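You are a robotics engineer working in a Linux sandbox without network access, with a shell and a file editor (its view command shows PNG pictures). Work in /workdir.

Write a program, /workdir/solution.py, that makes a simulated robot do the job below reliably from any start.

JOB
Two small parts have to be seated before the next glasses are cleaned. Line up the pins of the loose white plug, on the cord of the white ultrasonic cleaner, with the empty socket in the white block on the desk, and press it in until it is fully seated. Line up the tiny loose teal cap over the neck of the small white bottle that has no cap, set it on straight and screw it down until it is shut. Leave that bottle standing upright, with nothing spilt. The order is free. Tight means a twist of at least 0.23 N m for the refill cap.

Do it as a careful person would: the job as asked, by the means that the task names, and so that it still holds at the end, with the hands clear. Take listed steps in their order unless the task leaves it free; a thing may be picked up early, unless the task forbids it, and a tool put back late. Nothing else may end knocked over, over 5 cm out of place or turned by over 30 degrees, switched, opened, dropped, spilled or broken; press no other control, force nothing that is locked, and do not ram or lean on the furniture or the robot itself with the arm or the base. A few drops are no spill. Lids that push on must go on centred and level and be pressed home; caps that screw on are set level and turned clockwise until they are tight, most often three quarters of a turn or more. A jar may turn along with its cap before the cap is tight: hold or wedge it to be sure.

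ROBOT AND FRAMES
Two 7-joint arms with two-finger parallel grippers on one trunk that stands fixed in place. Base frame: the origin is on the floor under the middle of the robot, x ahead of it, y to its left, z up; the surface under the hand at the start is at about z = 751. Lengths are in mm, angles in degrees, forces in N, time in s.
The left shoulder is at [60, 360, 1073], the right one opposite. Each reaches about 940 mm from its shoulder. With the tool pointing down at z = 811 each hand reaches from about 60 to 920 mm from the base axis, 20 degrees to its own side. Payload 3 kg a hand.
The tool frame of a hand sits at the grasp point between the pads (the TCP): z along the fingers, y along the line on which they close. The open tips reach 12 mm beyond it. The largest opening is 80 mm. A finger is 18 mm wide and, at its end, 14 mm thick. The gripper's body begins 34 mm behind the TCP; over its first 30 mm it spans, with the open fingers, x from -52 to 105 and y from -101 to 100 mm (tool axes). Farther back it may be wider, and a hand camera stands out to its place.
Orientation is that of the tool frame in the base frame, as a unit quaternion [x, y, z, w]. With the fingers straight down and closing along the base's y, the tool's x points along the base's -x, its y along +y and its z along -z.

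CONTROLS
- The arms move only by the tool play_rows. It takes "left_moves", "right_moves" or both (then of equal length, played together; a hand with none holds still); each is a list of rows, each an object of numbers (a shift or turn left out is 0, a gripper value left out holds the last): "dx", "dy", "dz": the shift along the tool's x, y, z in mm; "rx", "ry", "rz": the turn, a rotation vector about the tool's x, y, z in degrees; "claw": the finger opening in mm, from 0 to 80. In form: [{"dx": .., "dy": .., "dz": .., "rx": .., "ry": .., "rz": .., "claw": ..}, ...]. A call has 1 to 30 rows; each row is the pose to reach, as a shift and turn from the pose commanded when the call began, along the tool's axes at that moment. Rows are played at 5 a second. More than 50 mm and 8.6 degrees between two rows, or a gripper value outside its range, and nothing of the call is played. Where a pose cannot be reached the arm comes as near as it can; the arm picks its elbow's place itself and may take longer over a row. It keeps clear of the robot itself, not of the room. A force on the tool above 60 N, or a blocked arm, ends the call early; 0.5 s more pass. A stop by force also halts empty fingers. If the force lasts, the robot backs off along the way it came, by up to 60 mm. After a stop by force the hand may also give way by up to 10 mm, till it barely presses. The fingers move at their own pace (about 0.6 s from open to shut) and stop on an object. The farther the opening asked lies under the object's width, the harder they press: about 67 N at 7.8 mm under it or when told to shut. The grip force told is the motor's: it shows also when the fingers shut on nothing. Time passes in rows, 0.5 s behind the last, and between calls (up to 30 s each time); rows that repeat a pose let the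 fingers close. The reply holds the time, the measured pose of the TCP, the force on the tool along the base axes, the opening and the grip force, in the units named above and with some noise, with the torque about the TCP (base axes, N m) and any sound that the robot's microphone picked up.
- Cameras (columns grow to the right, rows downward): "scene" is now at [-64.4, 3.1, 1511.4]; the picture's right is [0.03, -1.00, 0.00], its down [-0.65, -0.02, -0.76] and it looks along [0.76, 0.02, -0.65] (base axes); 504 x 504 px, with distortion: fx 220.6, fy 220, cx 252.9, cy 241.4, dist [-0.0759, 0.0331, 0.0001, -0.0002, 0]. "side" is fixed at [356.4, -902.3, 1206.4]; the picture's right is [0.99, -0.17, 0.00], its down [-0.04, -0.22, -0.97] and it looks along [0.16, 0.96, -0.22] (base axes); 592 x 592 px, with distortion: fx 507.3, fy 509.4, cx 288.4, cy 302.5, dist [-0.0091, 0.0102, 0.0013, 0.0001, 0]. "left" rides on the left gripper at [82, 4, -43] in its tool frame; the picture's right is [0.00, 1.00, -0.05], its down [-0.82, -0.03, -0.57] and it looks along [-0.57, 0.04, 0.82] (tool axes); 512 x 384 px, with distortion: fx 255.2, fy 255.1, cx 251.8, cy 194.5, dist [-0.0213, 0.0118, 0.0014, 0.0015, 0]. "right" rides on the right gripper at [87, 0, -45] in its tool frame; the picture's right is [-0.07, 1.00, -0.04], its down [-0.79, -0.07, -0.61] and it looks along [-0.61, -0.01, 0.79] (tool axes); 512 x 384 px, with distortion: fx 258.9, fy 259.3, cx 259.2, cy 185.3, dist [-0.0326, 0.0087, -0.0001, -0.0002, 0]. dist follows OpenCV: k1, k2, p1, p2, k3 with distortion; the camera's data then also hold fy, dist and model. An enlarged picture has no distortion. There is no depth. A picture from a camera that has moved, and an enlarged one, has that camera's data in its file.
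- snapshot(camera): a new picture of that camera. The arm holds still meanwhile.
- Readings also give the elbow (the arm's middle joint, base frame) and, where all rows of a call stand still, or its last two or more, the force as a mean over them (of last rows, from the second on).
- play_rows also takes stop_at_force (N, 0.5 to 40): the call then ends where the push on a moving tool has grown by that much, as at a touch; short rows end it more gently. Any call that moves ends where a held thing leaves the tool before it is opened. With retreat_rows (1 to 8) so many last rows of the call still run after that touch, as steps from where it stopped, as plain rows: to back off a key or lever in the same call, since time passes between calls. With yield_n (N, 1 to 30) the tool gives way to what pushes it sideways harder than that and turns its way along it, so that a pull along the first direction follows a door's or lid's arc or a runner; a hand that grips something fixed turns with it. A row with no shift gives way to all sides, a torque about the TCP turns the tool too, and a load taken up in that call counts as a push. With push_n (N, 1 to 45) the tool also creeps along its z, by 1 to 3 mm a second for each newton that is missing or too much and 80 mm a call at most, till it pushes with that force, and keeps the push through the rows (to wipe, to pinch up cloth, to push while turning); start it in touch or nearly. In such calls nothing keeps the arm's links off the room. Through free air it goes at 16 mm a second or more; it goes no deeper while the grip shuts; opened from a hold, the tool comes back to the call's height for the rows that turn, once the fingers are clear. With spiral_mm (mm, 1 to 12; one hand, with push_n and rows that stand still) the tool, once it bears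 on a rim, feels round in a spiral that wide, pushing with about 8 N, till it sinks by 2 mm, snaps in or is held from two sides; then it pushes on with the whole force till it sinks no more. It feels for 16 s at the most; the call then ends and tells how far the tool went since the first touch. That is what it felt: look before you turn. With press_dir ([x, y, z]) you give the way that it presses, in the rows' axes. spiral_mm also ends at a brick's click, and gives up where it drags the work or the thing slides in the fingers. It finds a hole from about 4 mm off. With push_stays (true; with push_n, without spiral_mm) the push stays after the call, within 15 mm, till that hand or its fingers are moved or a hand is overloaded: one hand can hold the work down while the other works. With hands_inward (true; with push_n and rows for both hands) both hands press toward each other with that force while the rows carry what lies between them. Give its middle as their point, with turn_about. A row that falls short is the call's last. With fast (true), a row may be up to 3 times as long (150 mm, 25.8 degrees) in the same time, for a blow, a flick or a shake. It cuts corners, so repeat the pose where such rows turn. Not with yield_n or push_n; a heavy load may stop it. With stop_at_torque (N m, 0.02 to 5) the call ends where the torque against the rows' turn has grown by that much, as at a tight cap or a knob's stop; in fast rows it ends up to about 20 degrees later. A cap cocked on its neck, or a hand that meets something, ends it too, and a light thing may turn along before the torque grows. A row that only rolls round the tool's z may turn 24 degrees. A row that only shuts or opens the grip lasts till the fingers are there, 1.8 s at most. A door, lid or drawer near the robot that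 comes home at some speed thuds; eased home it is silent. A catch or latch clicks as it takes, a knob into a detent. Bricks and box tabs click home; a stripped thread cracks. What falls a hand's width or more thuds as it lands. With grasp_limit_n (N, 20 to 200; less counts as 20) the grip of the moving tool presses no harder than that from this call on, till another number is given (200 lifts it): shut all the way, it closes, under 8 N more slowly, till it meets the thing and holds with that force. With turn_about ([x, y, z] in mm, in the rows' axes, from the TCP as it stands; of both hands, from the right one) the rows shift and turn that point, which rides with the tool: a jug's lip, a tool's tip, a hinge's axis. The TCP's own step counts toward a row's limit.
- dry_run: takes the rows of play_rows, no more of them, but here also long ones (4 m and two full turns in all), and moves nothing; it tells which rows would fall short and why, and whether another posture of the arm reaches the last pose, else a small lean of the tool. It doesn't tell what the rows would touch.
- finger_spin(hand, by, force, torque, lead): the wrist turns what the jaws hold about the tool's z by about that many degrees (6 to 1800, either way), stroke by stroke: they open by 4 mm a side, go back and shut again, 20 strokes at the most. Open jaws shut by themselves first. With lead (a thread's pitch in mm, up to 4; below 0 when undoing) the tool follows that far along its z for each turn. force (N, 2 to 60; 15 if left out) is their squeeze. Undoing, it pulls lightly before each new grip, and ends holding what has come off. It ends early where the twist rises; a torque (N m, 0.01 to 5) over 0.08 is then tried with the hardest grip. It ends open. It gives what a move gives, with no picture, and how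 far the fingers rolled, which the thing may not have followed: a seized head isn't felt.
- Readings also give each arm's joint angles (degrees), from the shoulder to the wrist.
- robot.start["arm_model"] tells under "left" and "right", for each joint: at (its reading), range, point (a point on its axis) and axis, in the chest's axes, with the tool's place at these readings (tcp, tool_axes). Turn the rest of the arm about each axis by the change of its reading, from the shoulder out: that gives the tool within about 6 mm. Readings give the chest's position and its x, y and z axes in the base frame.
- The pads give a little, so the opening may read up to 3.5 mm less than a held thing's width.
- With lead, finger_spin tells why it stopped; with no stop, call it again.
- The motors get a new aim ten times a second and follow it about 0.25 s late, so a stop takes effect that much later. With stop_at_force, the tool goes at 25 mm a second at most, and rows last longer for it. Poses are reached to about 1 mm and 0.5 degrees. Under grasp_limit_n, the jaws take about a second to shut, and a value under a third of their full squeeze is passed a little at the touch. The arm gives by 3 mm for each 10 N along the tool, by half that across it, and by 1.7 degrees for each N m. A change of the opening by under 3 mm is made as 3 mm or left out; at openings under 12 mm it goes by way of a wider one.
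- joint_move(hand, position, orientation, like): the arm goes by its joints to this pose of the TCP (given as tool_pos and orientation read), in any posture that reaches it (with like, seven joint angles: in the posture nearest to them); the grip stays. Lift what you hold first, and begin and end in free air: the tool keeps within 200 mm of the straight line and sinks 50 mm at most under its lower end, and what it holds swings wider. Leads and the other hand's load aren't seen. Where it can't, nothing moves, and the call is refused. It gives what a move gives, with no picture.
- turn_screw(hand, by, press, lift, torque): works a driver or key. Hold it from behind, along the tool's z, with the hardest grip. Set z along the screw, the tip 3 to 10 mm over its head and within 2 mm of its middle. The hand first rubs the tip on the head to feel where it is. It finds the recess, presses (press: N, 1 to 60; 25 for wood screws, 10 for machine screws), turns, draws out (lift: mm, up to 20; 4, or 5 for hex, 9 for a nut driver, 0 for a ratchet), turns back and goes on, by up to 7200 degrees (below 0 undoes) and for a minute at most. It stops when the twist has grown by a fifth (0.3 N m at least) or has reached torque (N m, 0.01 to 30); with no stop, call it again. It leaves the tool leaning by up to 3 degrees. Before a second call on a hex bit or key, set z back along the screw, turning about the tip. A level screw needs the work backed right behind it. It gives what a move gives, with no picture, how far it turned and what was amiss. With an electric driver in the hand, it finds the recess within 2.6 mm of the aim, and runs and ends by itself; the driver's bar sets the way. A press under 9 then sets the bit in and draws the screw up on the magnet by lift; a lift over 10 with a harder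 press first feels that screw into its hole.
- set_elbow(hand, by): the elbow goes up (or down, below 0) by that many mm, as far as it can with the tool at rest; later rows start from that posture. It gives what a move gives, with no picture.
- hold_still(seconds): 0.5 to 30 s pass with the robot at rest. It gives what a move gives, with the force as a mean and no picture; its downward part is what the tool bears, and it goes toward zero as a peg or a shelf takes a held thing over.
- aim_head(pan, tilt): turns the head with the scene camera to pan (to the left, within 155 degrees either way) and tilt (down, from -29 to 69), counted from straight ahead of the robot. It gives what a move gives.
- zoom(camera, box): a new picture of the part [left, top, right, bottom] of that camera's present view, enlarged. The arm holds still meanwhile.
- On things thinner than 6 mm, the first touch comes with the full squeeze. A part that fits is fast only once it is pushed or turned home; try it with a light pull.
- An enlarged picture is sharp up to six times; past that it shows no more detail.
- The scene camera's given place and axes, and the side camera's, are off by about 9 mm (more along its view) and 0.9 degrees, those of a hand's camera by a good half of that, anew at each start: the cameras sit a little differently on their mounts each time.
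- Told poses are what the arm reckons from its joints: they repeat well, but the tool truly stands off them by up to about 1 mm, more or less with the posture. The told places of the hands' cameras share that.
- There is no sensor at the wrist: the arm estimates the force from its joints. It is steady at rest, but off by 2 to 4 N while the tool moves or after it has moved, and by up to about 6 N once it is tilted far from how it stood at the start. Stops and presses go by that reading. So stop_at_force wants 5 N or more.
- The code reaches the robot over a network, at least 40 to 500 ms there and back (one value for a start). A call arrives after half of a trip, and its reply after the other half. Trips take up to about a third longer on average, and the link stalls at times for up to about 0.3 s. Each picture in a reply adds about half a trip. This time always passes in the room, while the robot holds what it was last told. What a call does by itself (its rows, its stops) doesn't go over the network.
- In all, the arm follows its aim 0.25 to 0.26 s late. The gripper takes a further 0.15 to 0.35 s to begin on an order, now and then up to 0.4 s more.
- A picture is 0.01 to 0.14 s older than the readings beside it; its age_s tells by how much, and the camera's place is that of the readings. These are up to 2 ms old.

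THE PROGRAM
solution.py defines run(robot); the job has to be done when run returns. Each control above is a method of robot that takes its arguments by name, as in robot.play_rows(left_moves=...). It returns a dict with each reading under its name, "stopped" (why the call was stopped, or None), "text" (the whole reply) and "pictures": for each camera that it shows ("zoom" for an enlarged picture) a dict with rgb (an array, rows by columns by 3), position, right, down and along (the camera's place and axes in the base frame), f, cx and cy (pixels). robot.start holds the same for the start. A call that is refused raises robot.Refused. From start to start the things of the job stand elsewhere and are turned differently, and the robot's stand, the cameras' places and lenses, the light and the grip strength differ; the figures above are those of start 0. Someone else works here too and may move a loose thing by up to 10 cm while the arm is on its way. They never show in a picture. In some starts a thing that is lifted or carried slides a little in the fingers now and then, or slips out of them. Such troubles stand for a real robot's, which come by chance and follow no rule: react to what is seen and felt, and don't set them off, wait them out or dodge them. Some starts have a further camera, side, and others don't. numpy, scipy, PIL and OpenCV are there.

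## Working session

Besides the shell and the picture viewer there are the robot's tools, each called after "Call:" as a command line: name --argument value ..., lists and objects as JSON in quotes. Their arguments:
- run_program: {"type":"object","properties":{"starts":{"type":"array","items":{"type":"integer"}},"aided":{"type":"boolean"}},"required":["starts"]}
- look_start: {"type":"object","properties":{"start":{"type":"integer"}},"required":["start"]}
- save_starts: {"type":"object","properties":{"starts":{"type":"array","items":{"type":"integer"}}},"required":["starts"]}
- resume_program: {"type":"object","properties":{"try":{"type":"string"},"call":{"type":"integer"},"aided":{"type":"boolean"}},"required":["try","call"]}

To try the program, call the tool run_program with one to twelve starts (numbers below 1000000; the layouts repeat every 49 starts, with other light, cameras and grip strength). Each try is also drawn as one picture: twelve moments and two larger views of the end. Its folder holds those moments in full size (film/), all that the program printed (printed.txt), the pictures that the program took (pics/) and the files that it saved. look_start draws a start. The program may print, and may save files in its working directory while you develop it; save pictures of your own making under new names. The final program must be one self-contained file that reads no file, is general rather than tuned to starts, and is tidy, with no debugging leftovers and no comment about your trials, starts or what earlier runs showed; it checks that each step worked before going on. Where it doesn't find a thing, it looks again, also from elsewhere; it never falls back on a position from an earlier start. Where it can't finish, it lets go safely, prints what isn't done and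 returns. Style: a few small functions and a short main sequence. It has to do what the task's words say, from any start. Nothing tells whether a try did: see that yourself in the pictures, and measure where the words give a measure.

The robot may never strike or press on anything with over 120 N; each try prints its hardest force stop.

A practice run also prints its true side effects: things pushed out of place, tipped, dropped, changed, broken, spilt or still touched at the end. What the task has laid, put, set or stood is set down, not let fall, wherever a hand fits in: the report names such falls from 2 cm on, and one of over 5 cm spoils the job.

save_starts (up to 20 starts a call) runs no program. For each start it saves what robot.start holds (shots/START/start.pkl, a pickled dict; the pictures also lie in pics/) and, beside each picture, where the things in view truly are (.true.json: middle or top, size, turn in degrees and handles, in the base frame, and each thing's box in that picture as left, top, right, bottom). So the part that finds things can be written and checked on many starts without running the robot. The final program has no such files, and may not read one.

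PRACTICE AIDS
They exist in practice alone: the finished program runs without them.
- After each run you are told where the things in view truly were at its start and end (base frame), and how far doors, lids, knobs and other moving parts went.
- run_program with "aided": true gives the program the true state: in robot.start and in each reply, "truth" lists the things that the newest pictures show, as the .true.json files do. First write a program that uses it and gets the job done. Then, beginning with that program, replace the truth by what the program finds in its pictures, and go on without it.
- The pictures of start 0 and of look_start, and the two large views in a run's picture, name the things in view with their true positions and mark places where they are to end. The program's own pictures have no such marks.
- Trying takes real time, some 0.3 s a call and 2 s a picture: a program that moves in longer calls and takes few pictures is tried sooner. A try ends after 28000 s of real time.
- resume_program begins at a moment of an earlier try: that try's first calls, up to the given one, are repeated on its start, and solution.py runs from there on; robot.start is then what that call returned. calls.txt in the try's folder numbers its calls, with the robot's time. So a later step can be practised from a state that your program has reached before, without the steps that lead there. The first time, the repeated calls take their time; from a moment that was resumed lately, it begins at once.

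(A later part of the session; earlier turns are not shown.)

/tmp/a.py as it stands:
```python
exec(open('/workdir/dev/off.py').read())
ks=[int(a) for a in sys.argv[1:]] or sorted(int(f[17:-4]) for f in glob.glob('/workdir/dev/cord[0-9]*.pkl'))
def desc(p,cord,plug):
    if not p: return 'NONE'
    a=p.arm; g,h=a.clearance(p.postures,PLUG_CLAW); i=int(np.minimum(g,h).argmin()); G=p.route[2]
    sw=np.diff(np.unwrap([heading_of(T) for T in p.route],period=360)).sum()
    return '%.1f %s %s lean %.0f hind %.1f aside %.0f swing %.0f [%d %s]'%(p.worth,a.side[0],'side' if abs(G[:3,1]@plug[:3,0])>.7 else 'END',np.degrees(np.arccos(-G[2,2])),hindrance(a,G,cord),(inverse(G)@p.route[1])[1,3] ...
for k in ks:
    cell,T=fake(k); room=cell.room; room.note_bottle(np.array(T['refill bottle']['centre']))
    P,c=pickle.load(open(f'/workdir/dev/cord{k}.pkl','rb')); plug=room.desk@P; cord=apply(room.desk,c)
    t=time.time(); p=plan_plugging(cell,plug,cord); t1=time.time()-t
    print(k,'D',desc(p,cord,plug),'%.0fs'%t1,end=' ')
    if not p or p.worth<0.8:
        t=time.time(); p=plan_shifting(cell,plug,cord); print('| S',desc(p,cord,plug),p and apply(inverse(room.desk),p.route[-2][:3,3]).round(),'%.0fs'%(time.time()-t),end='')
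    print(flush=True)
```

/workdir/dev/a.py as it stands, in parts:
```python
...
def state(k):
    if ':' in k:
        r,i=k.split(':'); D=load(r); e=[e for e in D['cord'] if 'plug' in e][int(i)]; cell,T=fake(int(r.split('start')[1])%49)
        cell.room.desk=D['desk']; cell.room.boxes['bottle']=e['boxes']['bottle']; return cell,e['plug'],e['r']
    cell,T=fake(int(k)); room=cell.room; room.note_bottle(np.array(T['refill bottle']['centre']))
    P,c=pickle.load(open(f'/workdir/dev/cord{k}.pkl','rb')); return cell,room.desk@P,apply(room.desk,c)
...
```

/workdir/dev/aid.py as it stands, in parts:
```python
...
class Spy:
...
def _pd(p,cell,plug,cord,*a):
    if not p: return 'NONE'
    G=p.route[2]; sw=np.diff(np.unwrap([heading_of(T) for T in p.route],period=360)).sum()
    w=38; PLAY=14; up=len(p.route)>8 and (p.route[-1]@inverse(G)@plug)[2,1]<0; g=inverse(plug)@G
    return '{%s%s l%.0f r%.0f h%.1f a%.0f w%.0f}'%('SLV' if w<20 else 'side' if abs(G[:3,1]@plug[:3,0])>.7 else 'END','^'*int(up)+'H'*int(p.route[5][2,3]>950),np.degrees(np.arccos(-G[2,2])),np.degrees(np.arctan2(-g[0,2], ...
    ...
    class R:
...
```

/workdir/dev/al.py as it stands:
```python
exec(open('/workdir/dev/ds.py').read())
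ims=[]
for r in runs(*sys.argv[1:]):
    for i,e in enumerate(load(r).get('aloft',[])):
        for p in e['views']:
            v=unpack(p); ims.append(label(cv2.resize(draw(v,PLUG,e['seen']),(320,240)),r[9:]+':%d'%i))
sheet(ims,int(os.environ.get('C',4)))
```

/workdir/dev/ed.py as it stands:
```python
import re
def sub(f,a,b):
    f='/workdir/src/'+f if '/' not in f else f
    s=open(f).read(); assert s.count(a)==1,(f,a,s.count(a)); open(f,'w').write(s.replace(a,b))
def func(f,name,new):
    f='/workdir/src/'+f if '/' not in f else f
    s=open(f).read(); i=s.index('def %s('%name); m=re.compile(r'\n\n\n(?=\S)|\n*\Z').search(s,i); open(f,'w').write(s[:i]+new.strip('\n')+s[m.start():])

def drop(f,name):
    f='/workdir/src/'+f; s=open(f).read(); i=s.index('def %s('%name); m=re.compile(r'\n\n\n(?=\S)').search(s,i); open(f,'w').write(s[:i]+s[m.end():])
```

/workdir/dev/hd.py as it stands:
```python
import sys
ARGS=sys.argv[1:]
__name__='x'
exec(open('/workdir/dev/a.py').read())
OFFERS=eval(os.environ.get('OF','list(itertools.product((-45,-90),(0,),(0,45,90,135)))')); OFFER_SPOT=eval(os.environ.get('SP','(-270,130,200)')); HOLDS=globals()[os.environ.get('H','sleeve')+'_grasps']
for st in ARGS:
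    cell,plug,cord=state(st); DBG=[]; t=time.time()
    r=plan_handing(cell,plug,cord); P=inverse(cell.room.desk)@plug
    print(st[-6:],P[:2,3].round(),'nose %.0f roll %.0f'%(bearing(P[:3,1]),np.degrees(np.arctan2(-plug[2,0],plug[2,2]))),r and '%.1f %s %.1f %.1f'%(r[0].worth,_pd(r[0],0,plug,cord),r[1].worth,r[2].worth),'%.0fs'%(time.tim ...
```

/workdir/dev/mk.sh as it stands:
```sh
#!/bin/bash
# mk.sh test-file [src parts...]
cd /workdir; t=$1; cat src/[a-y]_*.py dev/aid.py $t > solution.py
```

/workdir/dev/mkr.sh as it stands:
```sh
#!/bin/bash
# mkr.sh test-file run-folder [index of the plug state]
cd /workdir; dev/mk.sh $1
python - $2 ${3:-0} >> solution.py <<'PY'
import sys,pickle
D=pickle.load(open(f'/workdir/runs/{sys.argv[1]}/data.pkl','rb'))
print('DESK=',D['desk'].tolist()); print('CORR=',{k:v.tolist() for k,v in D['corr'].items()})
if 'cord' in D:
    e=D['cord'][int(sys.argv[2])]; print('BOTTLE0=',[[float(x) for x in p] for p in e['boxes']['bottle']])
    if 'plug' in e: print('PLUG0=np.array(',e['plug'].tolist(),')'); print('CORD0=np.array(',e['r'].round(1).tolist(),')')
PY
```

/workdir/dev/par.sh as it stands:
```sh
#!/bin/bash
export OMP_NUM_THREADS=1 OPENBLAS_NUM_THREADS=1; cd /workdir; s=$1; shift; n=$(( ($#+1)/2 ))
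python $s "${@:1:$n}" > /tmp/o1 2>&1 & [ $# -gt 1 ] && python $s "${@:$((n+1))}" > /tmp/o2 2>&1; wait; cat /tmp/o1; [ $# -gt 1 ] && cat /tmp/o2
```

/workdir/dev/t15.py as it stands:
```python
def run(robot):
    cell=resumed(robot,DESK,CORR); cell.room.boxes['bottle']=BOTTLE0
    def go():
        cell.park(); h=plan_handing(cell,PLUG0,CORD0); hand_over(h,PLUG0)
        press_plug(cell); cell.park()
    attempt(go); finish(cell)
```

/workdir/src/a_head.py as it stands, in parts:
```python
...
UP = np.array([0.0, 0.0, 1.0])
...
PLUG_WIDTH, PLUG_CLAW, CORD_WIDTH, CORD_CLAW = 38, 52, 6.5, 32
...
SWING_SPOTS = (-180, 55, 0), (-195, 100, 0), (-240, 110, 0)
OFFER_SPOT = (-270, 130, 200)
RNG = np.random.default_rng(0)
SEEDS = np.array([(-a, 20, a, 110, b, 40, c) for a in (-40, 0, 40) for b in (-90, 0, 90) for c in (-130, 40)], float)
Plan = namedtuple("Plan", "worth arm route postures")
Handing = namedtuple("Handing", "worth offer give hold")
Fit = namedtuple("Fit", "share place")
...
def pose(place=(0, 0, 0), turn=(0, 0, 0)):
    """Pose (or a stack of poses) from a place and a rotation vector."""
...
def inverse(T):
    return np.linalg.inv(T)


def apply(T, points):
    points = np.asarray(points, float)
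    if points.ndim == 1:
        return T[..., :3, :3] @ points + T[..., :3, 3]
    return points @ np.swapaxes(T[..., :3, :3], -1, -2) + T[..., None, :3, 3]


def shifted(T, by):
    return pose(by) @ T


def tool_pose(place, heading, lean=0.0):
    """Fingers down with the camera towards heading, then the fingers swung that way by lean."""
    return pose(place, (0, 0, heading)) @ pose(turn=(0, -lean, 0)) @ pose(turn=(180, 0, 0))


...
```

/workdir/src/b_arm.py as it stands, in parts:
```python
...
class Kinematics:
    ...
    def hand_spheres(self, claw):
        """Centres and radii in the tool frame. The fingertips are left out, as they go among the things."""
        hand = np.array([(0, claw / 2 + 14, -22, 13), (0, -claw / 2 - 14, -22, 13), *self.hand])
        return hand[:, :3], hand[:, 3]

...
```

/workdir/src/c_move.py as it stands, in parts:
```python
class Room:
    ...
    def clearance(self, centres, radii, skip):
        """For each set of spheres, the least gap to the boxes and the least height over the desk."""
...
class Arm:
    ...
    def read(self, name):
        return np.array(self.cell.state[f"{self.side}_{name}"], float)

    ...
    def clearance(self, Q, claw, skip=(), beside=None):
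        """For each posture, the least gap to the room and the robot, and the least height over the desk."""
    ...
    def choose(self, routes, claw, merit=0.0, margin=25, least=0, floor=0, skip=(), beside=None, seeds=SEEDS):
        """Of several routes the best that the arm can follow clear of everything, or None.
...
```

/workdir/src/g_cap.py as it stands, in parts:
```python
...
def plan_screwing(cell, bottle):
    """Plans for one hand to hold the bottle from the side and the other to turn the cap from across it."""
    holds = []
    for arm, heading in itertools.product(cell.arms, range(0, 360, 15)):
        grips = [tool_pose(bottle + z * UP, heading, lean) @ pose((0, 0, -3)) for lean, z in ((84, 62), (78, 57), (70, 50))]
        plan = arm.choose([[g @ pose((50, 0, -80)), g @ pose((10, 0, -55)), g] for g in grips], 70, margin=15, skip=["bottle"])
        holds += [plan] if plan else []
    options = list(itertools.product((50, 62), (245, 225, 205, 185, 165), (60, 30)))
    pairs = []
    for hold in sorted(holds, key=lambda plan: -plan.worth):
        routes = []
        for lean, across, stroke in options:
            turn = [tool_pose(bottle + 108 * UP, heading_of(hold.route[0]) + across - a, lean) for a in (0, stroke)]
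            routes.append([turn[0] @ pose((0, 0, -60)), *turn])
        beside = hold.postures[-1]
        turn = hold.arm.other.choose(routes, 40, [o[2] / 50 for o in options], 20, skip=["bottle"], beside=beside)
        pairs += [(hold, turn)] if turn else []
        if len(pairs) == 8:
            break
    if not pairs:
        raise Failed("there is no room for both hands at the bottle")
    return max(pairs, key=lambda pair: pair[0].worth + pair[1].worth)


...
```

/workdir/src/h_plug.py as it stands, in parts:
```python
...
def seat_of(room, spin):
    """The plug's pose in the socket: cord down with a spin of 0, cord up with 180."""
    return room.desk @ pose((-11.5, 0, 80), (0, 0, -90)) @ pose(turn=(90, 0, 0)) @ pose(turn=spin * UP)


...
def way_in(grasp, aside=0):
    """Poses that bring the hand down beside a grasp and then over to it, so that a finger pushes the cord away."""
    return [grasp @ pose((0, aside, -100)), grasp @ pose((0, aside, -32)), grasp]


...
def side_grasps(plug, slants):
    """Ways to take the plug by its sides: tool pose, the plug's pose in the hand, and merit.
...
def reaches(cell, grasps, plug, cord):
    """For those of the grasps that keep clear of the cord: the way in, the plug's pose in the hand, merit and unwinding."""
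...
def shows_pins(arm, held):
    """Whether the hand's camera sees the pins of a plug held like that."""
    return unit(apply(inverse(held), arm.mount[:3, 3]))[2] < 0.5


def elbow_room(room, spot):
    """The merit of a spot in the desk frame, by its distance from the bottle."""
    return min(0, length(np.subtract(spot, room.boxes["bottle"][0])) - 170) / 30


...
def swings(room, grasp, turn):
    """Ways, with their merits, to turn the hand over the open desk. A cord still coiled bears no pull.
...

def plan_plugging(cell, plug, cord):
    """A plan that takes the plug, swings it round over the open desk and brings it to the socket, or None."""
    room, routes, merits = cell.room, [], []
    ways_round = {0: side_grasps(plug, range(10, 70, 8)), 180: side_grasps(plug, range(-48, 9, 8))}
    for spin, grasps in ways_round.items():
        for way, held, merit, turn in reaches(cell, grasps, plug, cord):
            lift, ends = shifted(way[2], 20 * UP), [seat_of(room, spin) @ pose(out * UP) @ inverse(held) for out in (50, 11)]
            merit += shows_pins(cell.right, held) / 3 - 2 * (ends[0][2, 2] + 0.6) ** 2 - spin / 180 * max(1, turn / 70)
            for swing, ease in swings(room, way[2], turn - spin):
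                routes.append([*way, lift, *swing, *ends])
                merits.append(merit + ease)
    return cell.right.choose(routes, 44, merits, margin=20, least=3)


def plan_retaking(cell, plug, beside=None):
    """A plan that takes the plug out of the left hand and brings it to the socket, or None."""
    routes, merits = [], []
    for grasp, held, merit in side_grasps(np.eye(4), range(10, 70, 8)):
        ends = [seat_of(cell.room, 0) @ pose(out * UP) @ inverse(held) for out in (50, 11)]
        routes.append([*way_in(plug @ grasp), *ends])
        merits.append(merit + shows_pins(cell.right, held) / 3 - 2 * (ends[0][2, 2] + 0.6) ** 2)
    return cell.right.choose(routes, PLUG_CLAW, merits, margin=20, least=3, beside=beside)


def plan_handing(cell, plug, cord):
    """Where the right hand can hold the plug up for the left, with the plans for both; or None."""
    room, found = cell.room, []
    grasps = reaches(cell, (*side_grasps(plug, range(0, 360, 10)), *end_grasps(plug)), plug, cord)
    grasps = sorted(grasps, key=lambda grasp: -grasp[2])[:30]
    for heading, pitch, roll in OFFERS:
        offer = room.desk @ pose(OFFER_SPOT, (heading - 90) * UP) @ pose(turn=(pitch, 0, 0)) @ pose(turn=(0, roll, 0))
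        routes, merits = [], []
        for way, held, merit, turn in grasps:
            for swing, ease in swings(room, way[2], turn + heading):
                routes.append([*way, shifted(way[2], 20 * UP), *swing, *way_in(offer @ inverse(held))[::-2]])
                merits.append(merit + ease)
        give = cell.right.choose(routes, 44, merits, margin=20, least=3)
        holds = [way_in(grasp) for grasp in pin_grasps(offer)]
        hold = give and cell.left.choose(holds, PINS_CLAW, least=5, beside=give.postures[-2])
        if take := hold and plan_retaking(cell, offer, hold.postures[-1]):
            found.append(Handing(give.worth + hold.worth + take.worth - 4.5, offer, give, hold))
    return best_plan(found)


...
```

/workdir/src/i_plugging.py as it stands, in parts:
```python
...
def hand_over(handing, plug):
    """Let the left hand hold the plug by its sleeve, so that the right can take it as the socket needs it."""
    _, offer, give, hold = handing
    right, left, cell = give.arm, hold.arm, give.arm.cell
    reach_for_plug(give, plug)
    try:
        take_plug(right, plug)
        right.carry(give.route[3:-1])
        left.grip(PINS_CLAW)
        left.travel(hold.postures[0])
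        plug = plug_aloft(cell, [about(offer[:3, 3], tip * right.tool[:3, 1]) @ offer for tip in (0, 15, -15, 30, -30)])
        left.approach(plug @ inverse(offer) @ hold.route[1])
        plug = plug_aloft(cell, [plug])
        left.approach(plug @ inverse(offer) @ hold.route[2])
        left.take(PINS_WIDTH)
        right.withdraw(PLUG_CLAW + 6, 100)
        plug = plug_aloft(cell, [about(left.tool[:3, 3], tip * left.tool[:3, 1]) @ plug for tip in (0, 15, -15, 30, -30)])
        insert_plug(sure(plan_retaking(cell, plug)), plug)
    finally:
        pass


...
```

```bash
cd /workdir && cat > /tmp/hh.py <<'E'
import sys
__name__='x'
exec(open('/workdir/dev/a.py').read())
cell,plug,cord=state('081_start405:2')
def sph(arm,claw):
    c,r=arm.kin.hand_spheres(claw)
    return c,r
L=sph(cell.left,60); R=sph(cell.right,52)
def gap(g,t,L=L): return (cdist(apply(g,L[0]),apply(t,R[0]))-L[1][:,None]-R[1]).min()
for wr in (1,-1):
    for sl in range(-90,91,15):
        g=pose(-25 * UP, (0, 180, 0)) @ tool_pose((0, 0, 0), 90 * wr, -sl * wr) @ pose(-4 * UP)
        print(wr,'%3d'%sl,' | '.join(' '.join('%3d'%gap(g,tool_pose((0,0,0),90*w,-s*w)@pose(-7*UP)) for s in (10,18,26,34,42,50,58)) for w in (1,-1)), apply(g,[(9,0,12),(-9,0,12)])[:,2].max().round(1))
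for st in ('081_start405:2','081_start379:0','081_start376:3','081_start417:0'):
  cell,plug,cord=state(st)
  for w in (1,-1):
    o=[]
    for s in (10,18,26,34,42,50,58,66):
        g=tool_pose((0,0,0),90*w,-s*w)@pose(-7*UP)
        p=cell.right.choose([[seat_of(cell.room,0)@pose(out*UP)@g for out in (50,11)]],44,margin=20,least=3); o.append(p and round(float(p.worth),1))
    print(st,w,o)
E
python /tmp/hh.py
```

```text
1 -90  26  33  38  38  39  39  38 |  31  37  38  38  39  39  38 -16.0
1 -75  41  42  43  43  43  43  42 |  41  42  43  43  43  43  42 -14.2
1 -60  46  46  47  47  46  46  45 |  46  46  47  47  46  46  45 -13.2
1 -45  49  50  50  49  49  48  46 |  49  50  50  49  49  48  46 -13.0
1 -30  52  52  52  51  50  49  47 |  52  52  52  51  50  49  47 -13.6
1 -15  53  53  52  51  50  44  27 |  53  53  52  51  50  48  46 -14.9
1   0  53  53  52  48  32  15  -1 |  53  53  52  50  49  47  44 -17.0
1  15  52  51  35  19   2 -14 -30 |  52  51  50  48  46  42  33 -14.9
1  30  38  22   5 -10 -27 -42 -27 |  50  49  47  40  31  22  12 -13.6
1  45   8  -7 -23 -35 -28 -22 -28 |  47  37  27  18   9   0  -9 -13.0
1  60 -19 -29 -25 -24 -34 -21 -30 |  23  14   5  -4 -14 -18 -23 -13.2
1  75 -20 -24 -33 -21 -29 -44 -51 |   0  -8 -18 -24 -21 -31 -37 -14.2
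1  90 -28 -17 -29 -45 -56 -53 -38 | -23 -27 -23 -35 -43 -37 -32 -16.0
-1 -90   0   8  18  28  38  39  38 | -18 -17  -9   1  14  27  38 -16.0
-1 -75  23  33  43  43  43  43  42 | -10   2  16  30  43  43  42 -14.2
-1 -60  46  46  47  47  46  46  45 |  16  31  45  47  46  46  45 -13.2
-1 -45  49  50  50  49  49  48  46 |  46  50  50  49  49  48  46 -13.0
-1 -30  52  52  52  51  50  49  47 |  52  52  52  51  50  49  47 -13.6
-1 -15  53  53  52  51  50  48  46 |  53  53  52  51  50  48  46 -14.9
-1   0  53  53  52  50  49  47  39 |  53  53  52  50  49  47  44 -17.0
-1  15  52  51  50  48  46  34  22 |  52  51  50  48  46  44  38 -14.9
-1  30  50  49  47  41  29  18   5 |  50  49  47  45  40  30  21 -13.6
-1  45  47  45  35  25  12   0  -9 |  47  45  41  32  23  13   3 -13.0
-1  60  41  30  18   6  -2 -14 -30 |  41  32  23  14   4  -4 -14 -13.2
-1  75  23  12   3 -13 -29 -44 -51 |  23  14   5  -3 -12 -21 -29 -14.2
-1  90   4 -12 -29 -45 -56 -53 -38 |   5  -2 -10 -17 -26 -30 -24 -16.0
081_start405:2 1 [2.0, 1.8, 2.1, 2.4, 2.5, 2.6, 2.1, 1.1]
081_start405:2 -1 [None, None, None, 1.4, 2.6, 2.7, 2.2, 1.6]
081_start379:0 1 [1.9, 1.7, 2.1, 2.4, 2.6, 2.6, 2.1, 1.1]
081_start379:0 -1 [None, None, None, 1.2, 2.7, 2.7, 2.2, 1.6]
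081_start376:3 1 [2.3, 2.1, 2.3, 2.4, 2.4, 2.6, 2.0, 1.1]
081_start376:3 -1 [None, None, 0.2, 1.8, 2.3, 2.6, 2.2, 1.6]
081_start417:0 1 [2.3, 2.2, 2.3, 2.5, 2.6, 2.6, 1.7, None]
081_start417:0 -1 [None, None, None, 1.6, 2.6, 2.7, 1.9, None]
```

```bash
cd /workdir && python - <<'E'
exec(open('dev/ed.py').read())
func('h_plug.py','pin_grasps','''
def pin_grasps(plug):
    """Tool poses that hold the plug across both pins."""
    for heading, slant in itertools.product((90, -90), range(0, 61, 12)):
        yield plug @ pose(-25 * UP, (0, 180, 0)) @ tool_pose((0, 0, 0), heading, slant) @ pose(-4 * UP)
''')
E
time dev/par.sh /tmp/of.py 081_start379:0 081_start376:3
```

```text
081_start379:0
   0 -30 |h           |h           |h           |h           |h           |2.6  2.1 R U|h           |h           
   0   0 |h           |h           |            |            |            |1.7  1.4 R U|h           |h           
   0  30 |h           |            |            |            |            |2.1  1.1 R U|h           |h           
   0  60 |h           |            |            |            |            |2.6  2.3 RLU|h           |h           
 -45 -30 |h           |h           |h           |h           |            |2.5  2.2 R U|h           |h           
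 -45   0 |h           |h           |            |            |            |0.6  2.5 R U|2.4  1.2 R  |h           
 -45  30 |h           |h           |            |            |            |            |2.7  1.9 R  |h           
 -45  60 |h           |h           |            |            |            |            |2.7  2.4 R U|2.8 -0.9 R  
 -90 -30 |h           |h           |h           |            |            |            |            |h           
 -90   0 |h           |h           |            |            |            |            |            |h           
 -90  30 |h           |h           |            |            |            |            |            |2.7 -0.0 r  
 -90  60 |h           |h           |h           |            |            |            |            |2.7  1.2 R U
-135 -30 |h           |h           |            |            |            |            |            |h           
-135   0 |h           |h           |            |            |            |            |            |h           
-135  30 |2.7 -0.6    |h           |h           |h           |            |            |            |h           
-135  60 |h           |h           |h           |h           |            |            |            |            
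-180 -30 |h           |h           |            |            |            |            |h           |h           
-180   0 |h           |h           |            |            |            |h           |h           |h           
-180  30 |h           |2.6  1.3  LU|1.2  2.4 R U|1.8  0.8 R U|h           |h           |h           |h           
-180  60 |2.7 -0.9  LU|2.7  0.1 R U|2.3  0.9 R  |h           |h           |            |            |            
-225 -30 |h           |            |            |            |            |h           |h           |h           
-225   0 |h           |0.6  0.8  LU|            |            |            |h           |h           |h           
-225  30 |2.6  1.5  L |2.5  2.3  LU|            |1.8  1.3 R U|h           |h           |h           |h           
-225  60 |            |2.6  0.7 rLU|2.5  1.0 R U|2.3  0.9 R  |2.3  1.1 r  |h           |h           |            
081_start376:3
   0 -30 |h           |h           |h           |h           |h           |2.6  2.3 R U|h           |h           
   0   0 |h           |h           |            |            |            |2.3  1.2 R U|h           |h           
   0  30 |h           |h           |            |            |            |h           |h           |h           
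   0  60 |h           |            |            |            |            |2.6  2.2 RLU|h           |h           
 -45 -30 |h           |h           |h           |h           |0.4  2.7 RlU|2.4  1.7 R U|h           |h           
 -45   0 |h           |h           |            |            |            |1.3  2.3 R U|2.4  1.2 r  |h           
 -45  30 |h           |h           |            |            |            |            |2.7  1.4 R  |h           
 -45  60 |h           |h           |            |            |            |            |h           |h           
 -90 -30 |h           |h           |h           |            |            |            |h           |h           
 -90   0 |h           |h           |            |            |            |            |            |h           
 -90  30 |h           |h           |h           |            |            |            |1.2  1.1 R  |h           
 -90  60 |h           |h           |h           |            |            |            |h           |h           
-135 -30 |h           |h           |            |            |            |            |h           |h           
-135   0 |h           |h           |            |            |            |            |h           |h           
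-135  30 |2.7  0.4    |h           |h           |h           |h           |            |h           |h           
-135  60 |h           |h           |h           |h           |h           |            |h           |h           
-180 -30 |h           |2.1  0.7  LU|            |            |            |h           |h           |h           
-180   0 |h           |2.3  0.9  LU|            |            |            |h           |h           |h           
-180  30 |2.7  1.8  L |2.6  1.0  LU|1.3  1.9 R U|2.3  0.8 R U|h           |h           |h           |h           
-180  60 |h           |2.6  1.8 R U|h           |h           |h           |h           |h           |2.7 -0.2  lU
-225 -30 |h           |            |            |            |            |h           |h           |h           
-225   0 |2.4 -0.8  l |1.3  1.3  LU|            |            |            |h           |h           |h           
-225  30 |2.5  1.4  L |2.4  2.3  LU|0.4  1.7 rLU|1.4  1.2 R U|h           |h           |h           |h           
-225  60 |2.6  0.4  lU|2.6  0.8 RLU|2.5  1.3 r U|2.0  1.0 R  |2.3  1.2 r  |h           |h           |h           
real	0m24.598s
user	0m43.892s
sys	0m0.329s
```

```bash
cd /workdir && python - <<'E'
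exec(open('dev/ed.py').read())
drop('h_plug.py','plan_retaking')
func('h_plug.py','plan_plugging','''
def routes_to_socket(cell, ways, spin):
    """Routes, with their merits, that take the plug, swing it round over the open desk and bring it to the socket."""
    for way, held, merit, turn in ways:
        ends = [seat_of(cell.room, spin) @ pose(out * UP) @ inverse(held) for out in (50, 11)]
        merit += shows_pins(cell.right, held) / 3 - 2 * (ends[0][2, 2] + 0.6) ** 2 - spin / 180 * max(1, turn / 70)
        for swing, ease in swings(cell.room, way[2], turn - spin):
            yield [*way, shifted(way[2], 20 * UP), *swing, *ends], merit + ease


def plan_plugging(cell, plug, cord):
    """A plan that brings the plug from the desk to the socket, or None."""
    options = [option for spin, slants in ((0, range(10, 70, 8)), (180, range(-48, 9, 8)))
               for option in routes_to_socket(cell, reaches(cell, side_grasps(plug, slants), plug, cord), spin)]
    return cell.right.choose([route for route, _ in options], 44, [merit for _, merit in options], margin=20, least=3)


def plan_retaking(cell, plug, turn, beside=None):
    """A plan that brings the plug from the left hand to the socket, or None."""
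    routes, merits, room = [], [], cell.room
    for slant, way_round in itertools.product(range(10, 70, 8), (1, -1)):
        grip = tool_pose((0, 0, 0), 90 * way_round, -slant * way_round) @ pose(-7 * UP)
        ends = [seat_of(room, 0) @ pose(out * UP) @ grip for out in (50, 11)]
        for spot in SWING_SPOTS:
            swing = [room.desk @ tool_pose(spot + 120 * UP, 90 - 90 * way_round - turn * share) for share in (0.9, 0.5, 0.1)]
            routes.append([*way_in(plug @ grip), *swing, *ends])
            merits.append(shows_pins(cell.right, inverse(grip)) / 3 - 2 * (ends[0][2, 2] + 0.6) ** 2 + elbow_room(room, spot))
    return cell.right.choose(routes, PLUG_CLAW, merits, margin=20, least=3, beside=beside)
''')
sub('h_plug.py','plan_retaking(cell, offer, hold.postures[-1]):','plan_retaking(cell, offer, -heading, hold.postures[-1]):')
sub('h_plug.py','''offer, give, hold))
''','''offer, give, hold))
        DBG.append((heading, pitch, roll, [p and round(float(p.worth), 1) for p in (give, hold, take)]))  # DEBUG
''')
E
grep -n "beside" src/c_move.py
```

```text
97:    def clearance(self, Q, claw, skip=(), beside=None):
101:        beside = self.other.read("joint angles") if beside is None else beside
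102:        others, sizes = self.other.kin.spheres(beside[None], 60)
114:    def choose(self, routes, claw, merit=0.0, margin=25, least=0, floor=0, skip=(), beside=None, seeds=SEEDS):
117:        The other arm stands in the posture beside, else as it is now.
134:                gap_now, height = self.clearance(postures, claw, skip, beside)
```

```bash
cd /workdir && python - <<'E'
exec(open('dev/ed.py').read())
sub('c_move.py','skip=(), beside=None, seeds=SEEDS):','skip=(), beside=(None,), seeds=SEEDS):')
sub('c_move.py','The other arm stands in the posture beside, else as it is now.','From pose to pose the other arm stands in the postures beside, else as it is now.')
sub('c_move.py','self.clearance(postures, claw, skip, beside)','self.clearance(postures, claw, skip, beside[:(step + 7) // 4][-1])')
sub('g_cap.py','beside = hold.postures[-1]\n','beside = hold.postures[-1:]\n')
sub('h_plug.py','''    return cell.right.choose(routes, PLUG_CLAW, merits, margin=20, least=3, beside=beside)''','''    return cell.right.choose(routes, PLUG_CLAW, merits, margin=20, least=3, beside=[beside] * 3 + [cell.left.kin.zero])''')
sub('h_plug.py','- 4.5, offer, give, hold))','- 4.5, offer, -heading, give, hold))')
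sub('a_head.py','worth offer give hold','worth offer turn give hold')
sub('i_plugging.py','_, offer, give, hold = handing','_, offer, turn, give, hold = handing')
sub('i_plugging.py','plan_retaking(cell, plug)','plan_retaking(cell, plug, turn)')
sub('a_head.py','OFFER_SPOT = (-270, 130, 200)','OFFER_SPOT = (-225, 110, 175)\nOFFERS = [(0,-30,90),(-35,-30,90),(0,15,90),(0,60,90),(-35,60,110),(-180,30,-90),(-220,30,-90),(-220,60,-70)]')
E
sed -i 's/^OFFERS=.*/OFFERS=eval(os.environ.get("OF","OFFERS")); OFFER_SPOT=eval(os.environ.get("SP","OFFER_SPOT"))/' dev/hd.py
S="081_start405:0 081_start405:1 081_start405:2 081_start420:0 081_start420:2 081_start417:0 081_start376:3 081_start379:0 081_start379:1 081_start379:2"
python - <<'E'
import re
s=open('/workdir/dev/hd.py').read().replace("(r[0].worth,_pd(r[0],0,plug,cord),r[1].worth,r[2].worth)","(r.give.worth,_pd(r.give,0,plug,cord),r.hold.worth,r.worth)"); open('/workdir/dev/hd.py','w').write(s)
E
V=1 dev/par.sh dev/hd.py $S
```

```text
Traceback (most recent call last):
  File "/workdir/dev/hd.py", line 8, in <module>
    r=plan_handing(cell,plug,cord); P=inverse(cell.room.desk)@plug
  File "<string>", line 1182, in plan_handing
  File "<string>", line 292, in choose
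  File "<string>", line 260, in clearance
  File "<string>", line 151, in spheres
  File "<string>", line 125, in chain
ValueError: could not broadcast input array from shape (7,3,3) into shape (1,3,3)
Traceback (most recent call last):
  File "/workdir/dev/hd.py", line 8, in <module>
    r=plan_handing(cell,plug,cord); P=inverse(cell.room.desk)@plug
  File "<string>", line 1182, in plan_handing
  File "<string>", line 292, in choose
  File "<string>", line 260, in clearance
  File "<string>", line 151, in spheres
  File "<string>", line 125, in chain
ValueError: could not broadcast input array from shape (7,3,3) into shape (1,3,3)
```

```bash
cd /workdir && sed -i 's/beside=give.postures\[-2\])/beside=[give.postures[-2]])/' src/h_plug.py
S="081_start405:0 081_start405:1 081_start405:2 081_start420:0 081_start420:2 081_start417:0 081_start376:3 081_start379:0 081_start379:1 081_start379:2"; V=1 dev/par.sh dev/hd.py $S
```

```text
t405:0 [-164.  162.] nose 50 roll 0 1.7 {side l17 r4 h0.6 a0 w11} 2.6 2.2 40s 
    -4.2 1.9 - | -0.1 2.4 1.8 | - - - | -0.8 2.0 - | - - - | 1.5 1.9 2.8 | -3.5 2.4 1.7 | 1.7 2.6 2.4
t405:1 [-174.  136.] nose 64 roll 70 -0.6 {END^ l2 r-72 h0.0 a0 w261} 1.8 -1.4 3s 
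    - - - | -0.6 1.8 1.8 | -0.2 - - | 0.5 - - | 0.8 - - | - - - | - - - | - - -
t405:2 [-191.   47.] nose 174 roll 71 0.1 {END l35 r-36 h0.2 a-0 w-34} 2.5 1.0 4s 
    - - - | -0.1 2.4 1.8 | 1.0 - - | 1.0 - - | 1.1 - - | - - - | - - - | 0.1 2.5 2.8
t420:0 [-119.  173.] nose 62 roll 0 1.2 {side l25 r-5 h0.1 a-0 w23} 2.5 1.9 19s 
    -2.6 1.8 2.1 | -1.1 2.4 2.0 | - - - | -1.7 2.0 - | - - - | 1.2 1.8 2.8 | -1.1 2.4 - | 1.2 2.5 2.6
t420:2 [-152.  151.] nose 100 roll 60 -0.8 {END^ l15 r-72 h0.0 a0 w225} 1.2 -2.1 4s 
    - - - | -0.8 1.2 2.0 | -0.7 1.0 1.5 | -0.4 - - | -0.1 - - | - - - | - - - | - - -
t417:0 [-190.  132.] nose 81 roll 44 0.5 {END l25 r-36 h0.0 a0 w59} 2.5 1.4 10s 
    - - - | 0.4 2.4 2.0 | - - - | -0.3 1.8 - | 0.2 - - | - - - | - - - | 0.5 2.5 2.8
t376:3 [-142.   70.] nose -68 roll -70 None 1s 
    - - - | - - - | - - - | - - - | - - - | - - - | -0.1 - - | - - -
t379:0 [-238.  173.] nose 41 roll 69 0.2 {END l21 r-48 h0.0 a0 w99} 2.5 0.9 6s 
    - - - | 0.2 2.2 1.9 | -1.0 - - | 0.1 - - | 0.4 - - | - - - | - - - | 0.2 2.5 2.7
t379:1 [-193.   33.] nose 177 roll 71 1.1 {END l35 r-36 h0.0 a0 w-37} 2.6 1.8 6s 
    - - - | 0.3 2.5 1.9 | 1.1 - - | 1.1 - - | 1.2 - - | - - - | - - - | 1.1 2.6 2.7
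t379:2 [-245.   72.] nose 156 roll 70 1.2 {END l34 r-36 h0.0 a0 w-16} 2.6 1.9 4s 
    - - - | 0.3 2.2 1.9 | 0.5 - - | 0.5 - - | 1.0 - - | - - - | - - - | 1.2 2.6 2.7
```

```bash
cd /workdir && dev/mkr.sh dev/t15.py 081_start405 1; for s in 405 420 417 379 376; do echo $s $(grep -E "find_plug|fit_plug FAILED" runs/081_start$s/log.txt | head -5 | cut -c1-22 | awk '{print $1 ($3=="FAILED"?"F":"")}') $(grep -o "gap 3[5-9]\.[0-9] [0-9][0-9]" runs/081_start$s/long.txt | head -1); done
```

```text
405 #89 #160 #234 #301 #375 gap 36.3 42
420 #92 #166 #240 #316 #398 gap 39.5 32
417 #93 #167 #240 #307 #382 gap 39.6 50
379 #86 #157 #225 #291F #291F gap 39.4 41
376 #97 #154 #226F #226F #266 gap 36.0 32
```

Call:
resume_program --try "081_start405" --call 160 --aided true

```text
start 405: the program ran to its end; ended at 235 s after 10 calls; force stops 0; side effects: none; picture: runs/083_start405/film.png
truly, at the start (base frame, mm): ultrasonic cleaner plug middle [746.0, -56.0, 762.0], turned -43.0 degrees; socket middle [909.0, -231.0, 821.0], turned -93.0 degrees; refill bottle middle [535.0, 182.0, 793.0], turned -49.0 degrees; cleaner start button middle [679.0, 116.0, 825.0], slid to -0.0 (shut 0.0, open 2.0); cleaner lid middle [743.0, 173.0, 834.0], turned to -0.0 degrees (shut 0.0, open 98.0); refill cap middle [527.0, -88.0, 748.0], turned -54.0 degrees; ultrasonic cleaner cord middle [748.0, -60.0, 771.0]; ultrasonic cleaner middle [732.0, 174.0, 784.0], turned -93.0 degrees
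truly, at the end (base frame, mm): ultrasonic cleaner plug middle [724.0, -81.0, 760.0], turned -30.0 degrees; socket middle [909.0, -231.0, 821.0], turned -93.0 degrees; refill bottle middle [535.0, 182.0, 793.0], turned -49.0 degrees; measuring jug middle [547.0, 569.0, 814.0], turned -93.0 degrees
truly, parts that move: cleaner start button slides from 0 (shut) to 2 (open) mm: -0 at the start, -0 to -0 on the way, -0 at the end; cleaner lid turns from 0 (shut) to 98 (open) degrees: -0 at the start, -0 to -0 on the way, -0 at the end; reading glasses left temple turns from 84 (shut) to 0 (open) degrees: 0 at the start, 0 to 0 on the way, 0 at the end; reading glasses right temple turns from 88 (shut) to 0 (open) degrees: 0 at the start, 0 to 0 on the way, 0 at the end; computer power button slides from 0 (shut) to 2 (open) mm: -0 at the start, -0 to -0 on the way, -0 at the end
```

```bash
cd /workdir && cut -c1-200 runs/083_start405/log.txt | grep -v "^  press"; python dev/al.py 083
```

```text
Traceback (most recent call last):
  File "solution.py", line 1568, in attempt
    try: f(*a); return True
         ~^^^^
  File "solution.py", line 1614, in go
    cell.park(); h=plan_handing(cell,PLUG0,CORD0); hand_over(h,PLUG0)
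                   ~~~~~~~~~~~~^^^^^^^^^^^^^^^^^^
  File "solution.py", line 1550, in g
    try: r=f(*a,**k)
           ~^^^^^^^^
  File "solution.py", line 1185, in plan_handing
    DBG.append((heading, pitch, roll, [p and round(float(p.worth), 1) for p in (give, hold, take)]))  # DEBUG
    ^^^
NameError: name 'DBG' is not defined

CLEANER moved [0. 0. 0.]
END 232.3Traceback (most recent call last):
  File "/workdir/dev/al.py", line 7, in <module>
    sheet(ims,int(os.environ.get('C',4)))
    ~~~~~^^^^^^^^^^^^^^^^^^^^^^^^^^^^^^^^
  File "<string>", line 20, in sheet
ValueError: max() iterable argument is empty
```

View /tmp/m.png

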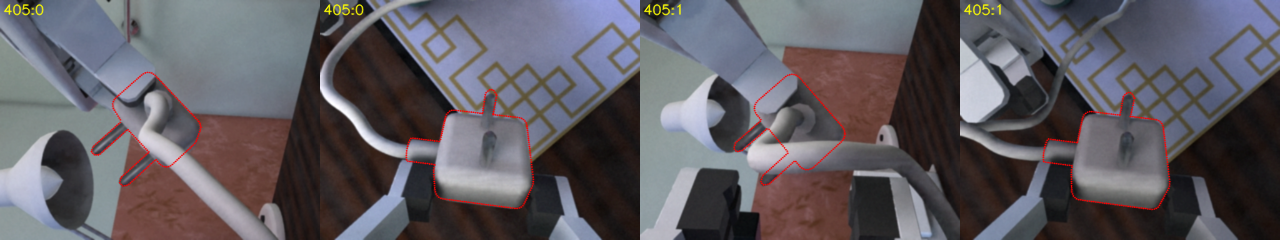

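```bash
cd /workdir && echo "DBG=[]" >> dev/aid.py; dev/mkr.sh dev/t15.py 081_start405 1
```

```text
(no output)
```

Call:
resume_program --try "081_start405" --call 160 --aided true

```text
start 405: the program ran to its end; ended at 380 s after 108 calls; force stops 0; side effects: bath plug is still touched; picture: runs/084_start405/film.png
truly, at the start (base frame, mm): ultrasonic cleaner plug middle [746.0, -56.0, 762.0], turned -43.0 degrees; socket middle [909.0, -231.0, 821.0], turned -93.0 degrees; refill bottle middle [535.0, 182.0, 793.0], turned -49.0 degrees; cleaner start button middle [679.0, 116.0, 825.0], slid to -0.0 (shut 0.0, open 2.0); cleaner lid middle [743.0, 173.0, 834.0], turned to -0.0 degrees (shut 0.0, open 98.0); refill cap middle [527.0, -88.0, 748.0], turned -54.0 degrees; ultrasonic cleaner cord middle [748.0, -60.0, 771.0]; ultrasonic cleaner middle [732.0, 174.0, 784.0], turned -93.0 degrees
truly, at the end (base frame, mm): ultrasonic cleaner plug middle [682.0, -184.0, 858.0], turned 175.0 degrees; socket middle [909.0, -231.0, 821.0], turned -93.0 degrees; refill bottle middle [535.0, 182.0, 793.0], turned -49.0 degrees; ultrasonic cleaner cord middle [744.0, -72.0, 794.0]; refill cap middle [527.0, -88.0, 748.0], turned -54.0 degrees; cleaner start button middle [679.0, 116.0, 825.0], slid to -0.0 (shut 0.0, open 2.0); reading glasses middle [873.0, 67.0, 764.0], turned -85.0 degrees; cleaner lid middle [743.0, 173.0, 834.0], turned to -0.0 degrees (shut 0.0, open 98.0); reading glasses left temple middle [965.0, 12.0, 764.0], turned to 0.0 degrees (shut 84.0, open 0.0); ultrasonic cleaner middle [732.0, 174.0, 784.0], turned -93.0 degrees; keyboard middle [934.0, 75.0, 1031.0], turned -96.0 degrees; top pedestal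 drawer middle [590.0, -220.0, 496.0], slid to 0.0 (shut 0.0, open 455.0); measuring jug middle [547.0, 569.0, 814.0], turned -93.0 degrees; reading glasses right temple middle [953.0, 139.0, 764.0], turned to 0.0 degrees (shut 88.0, open 0.0)
truly, parts that move: cleaner start button slides from 0 (shut) to 2 (open) mm: -0 at the start, -0 to -0 on the way, -0 at the end; cleaner lid turns from 0 (shut) to 98 (open) degrees: -0 at the start, -0 to -0 on the way, -0 at the end; reading glasses left temple turns from 84 (shut) to 0 (open) degrees: 0 at the start, 0 to 0 on the way, 0 at the end; reading glasses right temple turns from 88 (shut) to 0 (open) degrees: 0 at the start, 0 to 0 on the way, 0 at the end; computer power button slides from 0 (shut) to 2 (open) mm: -0 at the start, -0 to -0 on the way, -0 at the end; top pedestal drawer slides from 0 (shut) to 455 (open) mm: 0 at the start, 0 to 0 on the way, 0 at the end; desk lamp switch slides from 0 (shut) to 2 (open) mm: -0 at the start, -0 to -0 on the way, -0 at the end
```

```bash
cd /workdir && cut -c1-200 runs/084_start405/log.txt | grep -v "^  press"; rm /tmp/m.png; C=6 python dev/al.py 084
```

```text
#5 plan_retaking Plan(1.85 right [ -61.   86.   65.  107.   42.   55. -203.] [ 869.5 -227.8  825.2] z[ 0.83 -0.04 -0.56] h-3)  
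#5 plan_handing Plan(-1.80 h) [ 678.4 -108.3  916.3] z[-0.61 -0.79  0.  ] h52 {END^ l2 r-72 h0.0 a0 w261} hold 1.4 
  confirm plug 0.97 [ 1.11 -0.51 -1.08] [-0.12  0.88  0.23]
  confirm plug 0.97 [ 1.29 -0.66 -0.73] [0.12 0.3  0.05]
  aloft 0.89 [-0.57  0.64 -1.36] [ 0.54 -1.23  1.17] (array([ 0.26, -0.83, -0.27]), 90, np.float64(89.0))
  aloft 0.95 [-0.19 -0.29  0.47] [ 0.39  0.04 -0.5 ] (array([ 0.62, -0.52, -0.56]), 90, np.float64(89.0))
  aloft 0.72 [-0.68  0.81  0.65] [-0.44  3.6  -0.85] (array([ 0.02, -0.22, -1.33]), 89, np.float64(92.0))
#59 plan_retaking Plan(1.37 right [ 18.  56. -28. 105. 119. 122. -34.] [ 869.5 -227.8  825.2] z[ 0.83 -0.04 -0.56] h177)  
  confirm plug 0.92 [ 0.11 -2.56 -0.52] [0.16 0.82 0.31]
  confirm plug 0.89 [ 0.23 -1.13 -0.25] [-0.33 -0.5   0.18]
  in hand 0.9 [ 0.26  1.07 -2.46] [-6.38  0.07  0.36]
#103 insert_plug FAILED the plug has turned in the fingers
#103 hand_over FAILED the plug has turned in the fingers
failed the plug has turned in the fingers
CLEANER moved [0. 0. 0.]
END 376.9
```

View /tmp/m.png

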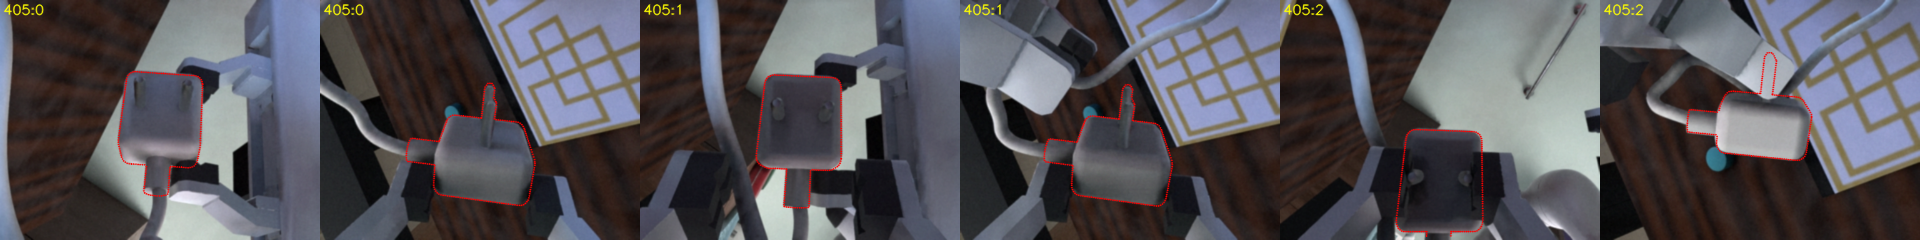

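```bash
cd /workdir && cut -c1-170 runs/084_start405/long.txt | sed -n '/#55 /,$p' | grep -v " l 3[3-5]" | tail -50
```

```text
   #59 zoom right
  aloft 0.72 [-0.68  0.81  0.65] [-0.44  3.6  -0.85] (array([ 0.02, -0.22, -1.33]), 89, np.float64(92.0))
#59 plan_retaking Plan(1.37 right [ 18.  56. -28. 105. 119. 122. -34.] [ 869.5 -227.8  825.2] z[ 0.83 -0.04 -0.56] h177)  
   #60 joint r 311.0 [606.3, -190.8, 1094.6] F [-1.0, 0.9, -0.7] Tz -0.05 0.03 gap 58.4 0.0 [ -61.   69.   98.  105.  -33.   80. -175.]  
   #61 joint r 312.5 [508.1, -195.7, 1102.3] F [-0.3, 0.3, -0.3] Tz 0.1 0.07 gap 58.4 0.0 [ -70.   56.   97.  113.  -10.   88. -149.]  
   #62 joint r 314.5 [501.1, -201.7, 1123.2] F [0.5, -0.3, -1.9] Tz 0.08 0.2 gap 58.4 0.0 [ -61.   32.   70.  109.   33.  103. -113.]  
   #63 joint r 316.1 [547.7, -224.9, 1194.8] F [0.0, 1.0, -2.4] Tz 0.07 0.41 gap 58.4 0.0 [-44.  19.  41. 105.  63. 116. -87.]  
   #64 joint r 317.8 [591.5, -268.9, 1245.7] F [0.4, -0.1, -2.9] Tz 0.02 0.41 gap 58.4 0.1 [-22.  18.  10. 105.  88. 126. -62.]  
   #65 joint r 319.2 [648.9, -269.6, 1142.2] F [1.8, -1.6, -2.6] Tz -0.05 0.56 gap 58.4 0.1 [ -3.  30. -11. 107. 104. 127. -46.]  
   #66 joint r 320.4 [670.0, -240.3, 1015.0] F [1.2, 0.1, -3.3] Tz -0.05 0.17 gap 58.4 0.1 [ 10.  43. -22. 107. 113. 126. -39.]  
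   #67 joint r 321.5 [664.0, -209.8, 884.8] F [0.6, -0.1, -1.4] Tz 0.03 0.26 gap 58.4 0.1 [ 15.  55. -24. 105. 116. 120. -35.]  
   #68 play_ r 322.5 [663.7, -210.0, 884.8] F [0.6, -0.1, -1.3] Tz 0.02 0.27 gap 52.4 0.0 [ 15.  54. -24. 105. 115. 120. -35.]  
   #69 zoom right
  confirm plug 0.92 [ 0.11 -2.56 -0.52] [0.16 0.82 0.31]
   #70 play_ r 326.4 [674.6, -148.2, 905.1] F [0.6, 0.1, -1.7] Tz 0.1 0.2 gap 52.4 0.0 [ 19.  52. -21. 105. 120. 114. -34.] {'stop_at_force': 12} 
   #71 play_ r 327.2 [674.5, -148.2, 905.2] F [0.5, 0.3, -1.6] Tz 0.05 0.17 gap 52.4 0.1 [ 19.  51. -22. 105. 119. 114. -33.]  
   #72 play_ r 328.4 [674.5, -149.0, 904.9] F [1.4, -0.3, -2.3] Tz 0.03 0.21 gap 52.4 0.1 [ 19.  51. -21. 106. 120. 114. -34.]  
   #73 play_ r 329.6 [673.5, -147.8, 904.7] F [0.5, 0.1, -2.1] Tz -0.07 0.11 gap 52.4 0.0 [ 19.  51. -21. 105. 119. 114. -34.]  
   #74 play_ r 330.8 [674.4, -148.3, 905.0] F [0.7, 0.6, -2.8] Tz -0.06 0.17 gap 52.4 0.2 [ 19.  51. -21. 105. 119. 113. -33.]  
   #75 play_ r 331.6 [674.4, -148.2, 905.1] F [0.7, 0.4, -2.8] Tz -0.08 0.3 gap 52.4 0.0 [ 19.  51. -21. 105. 119. 114. -34.] {'stop_at_force': 12} 
   #76 play_ r 332.4 [674.4, -148.2, 904.9] F [0.7, 0.3, -2.8] Tz -0.07 0.3 gap 52.4 0.1 [ 19.  51. -21. 105. 119. 114. -34.]  
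   #77 zoom right
  confirm plug 0.89 [ 0.23 -1.13 -0.25] [-0.33 -0.5   0.18]
   #78 play_ r 334.8 [679.5, -118.3, 914.9] F [1.7, -3.3, -3.3] Tz -0.04 0.28 gap 52.2 0.1 [ 20.  50. -19. 105. 121. 110. -33.] {'stop_at_force': 12} 
   #79 play_ r 335.6 [679.7, -117.5, 915.0] F [1.7, -4.4, -3.2] Tz -0.05 0.21 gap 52.2 0.1 [ 20.  50. -19. 105. 121. 110. -33.]  
   #80 play_ r 336.8 [678.8, -114.9, 914.8] F [-0.1, -1.9, -3.5] Tz 0.0 0.2 gap 52.5 0.4 [ 20.  50. -19. 105. 121. 110. -33.]  
   #81 play_ r 338.0 [679.4, -116.3, 914.3] F [0.6, 1.1, -4.3] Tz 0.04 0.28 gap 52.6 0.7 [ 20.  50. -19. 104. 121. 110. -33.]  
   #82 play_ r 340.0 [679.0, -117.9, 915.5] F [1.2, -3.0, -2.1] Tz -0.06 0.32 gap 52.4 0.2 [ 21.  50. -20. 105. 122. 111. -32.]  
   #83 play_ r 341.2 [678.9, -117.6, 915.2] F [1.4, -2.9, -2.3] Tz -0.13 0.32 gap 36.1 42.1 [ 21.  50. -20. 105. 122. 111. -32.]  
   #84 play_ r 342.0 [678.8, -117.5, 915.1] F [1.3, -3.1, -2.2] Tz -0.14 0.3 gap 36.0 41.7 [ 21.  50. -20. 105. 122. 111. -32.]  
   #92 play_ r 357.1 [721.0, -166.5, 861.9] F [-1.2, 0.4, 0.1] Tz 0.0 -0.03 gap 36.0 42.0 [ 60.  57. -56.  91.  53.  62.  23.]  
   #93 play_ r 358.3 [721.1, -164.6, 860.6] F [-0.6, 0.4, 0.1] Tz -0.01 -0.02 gap 36.0 41.6 [ 58.  56. -54.  91.  50.  60.  10.]  
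   #94 play_ r 359.5 [720.4, -165.8, 861.6] F [-0.7, 1.7, -1.0] Tz 0.09 0.05 gap 36.0 42.0 [ 58.  55. -53.  91.  49.  60.  -3.]  
   #95 play_ r 362.9 [831.5, -227.1, 824.9] F [0.1, 0.9, 1.3] Tz 0.0 0.02 gap 36.0 42.1 [ 52.  74. -49.  76. 138.   6. -82.]  
   #96 zoom right
  in hand 0.9 [ 0.26  1.07 -2.46] [-6.38  0.07  0.36]
   #97 play_ r 364.0 [829.8, -226.1, 826.2] F [0.6, 0.6, 1.3] Tz -0.01 -0.13 gap 36.0 42.0 [ 52.  74. -49.  76. 139.   5. -82.]  
   #98 play_ r 366.8 [720.3, -165.2, 860.4] F [0.2, 0.5, 1.0] Tz -0.01 0.06 gap 36.0 42.0 [ 55.  52. -48.  92.  44.  57.  -1.]  
   #99 play_ r 367.9 [721.0, -165.0, 860.8] F [-0.2, 0.8, 0.4] Tz 0.06 -0.02 gap 36.0 41.6 [ 56.  53. -50.  91.  47.  58.  11.]  
   #100 play_ r 369.2 [720.6, -165.1, 861.7] F [0.9, 1.1, 0.0] Tz 0.04 0.13 gap 36.0 42.1 [ 57.  54. -52.  91.  48.  60.  26.]  
   #101 play_ r 374.1 [679.2, -115.3, 914.6] F [1.0, -0.6, -2.7] Tz 0.01 0.17 gap 36.0 41.8 [ 16.  49. -15. 104. 118. 108. -35.] {'stop_at_force': 7} 
   #102 play_ r 375.1 [678.4, -115.7, 914.9] F [0.6, -0.4, -3.5] Tz 0.0 0.19 gap 52.1 0.8 [ 16.  49. -15. 105. 118. 108. -35.]  
   #103 play_ r 376.9 [668.0, -181.0, 893.3] F [0.9, -0.2, -2.3] Tz 0.05 0.22 gap 52.1 0.0 [ 12.  52. -18. 105. 114. 114. -36.]  
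#103 insert_plug FAILED the plug has turned in the fingers
#103 hand_over FAILED the plug has turned in the fingers
failed the plug has turned in the fingers
   #104 zoom scene
CLEANER moved [0. 0. 0.]
END 376.9
   #105 aim_head 
```

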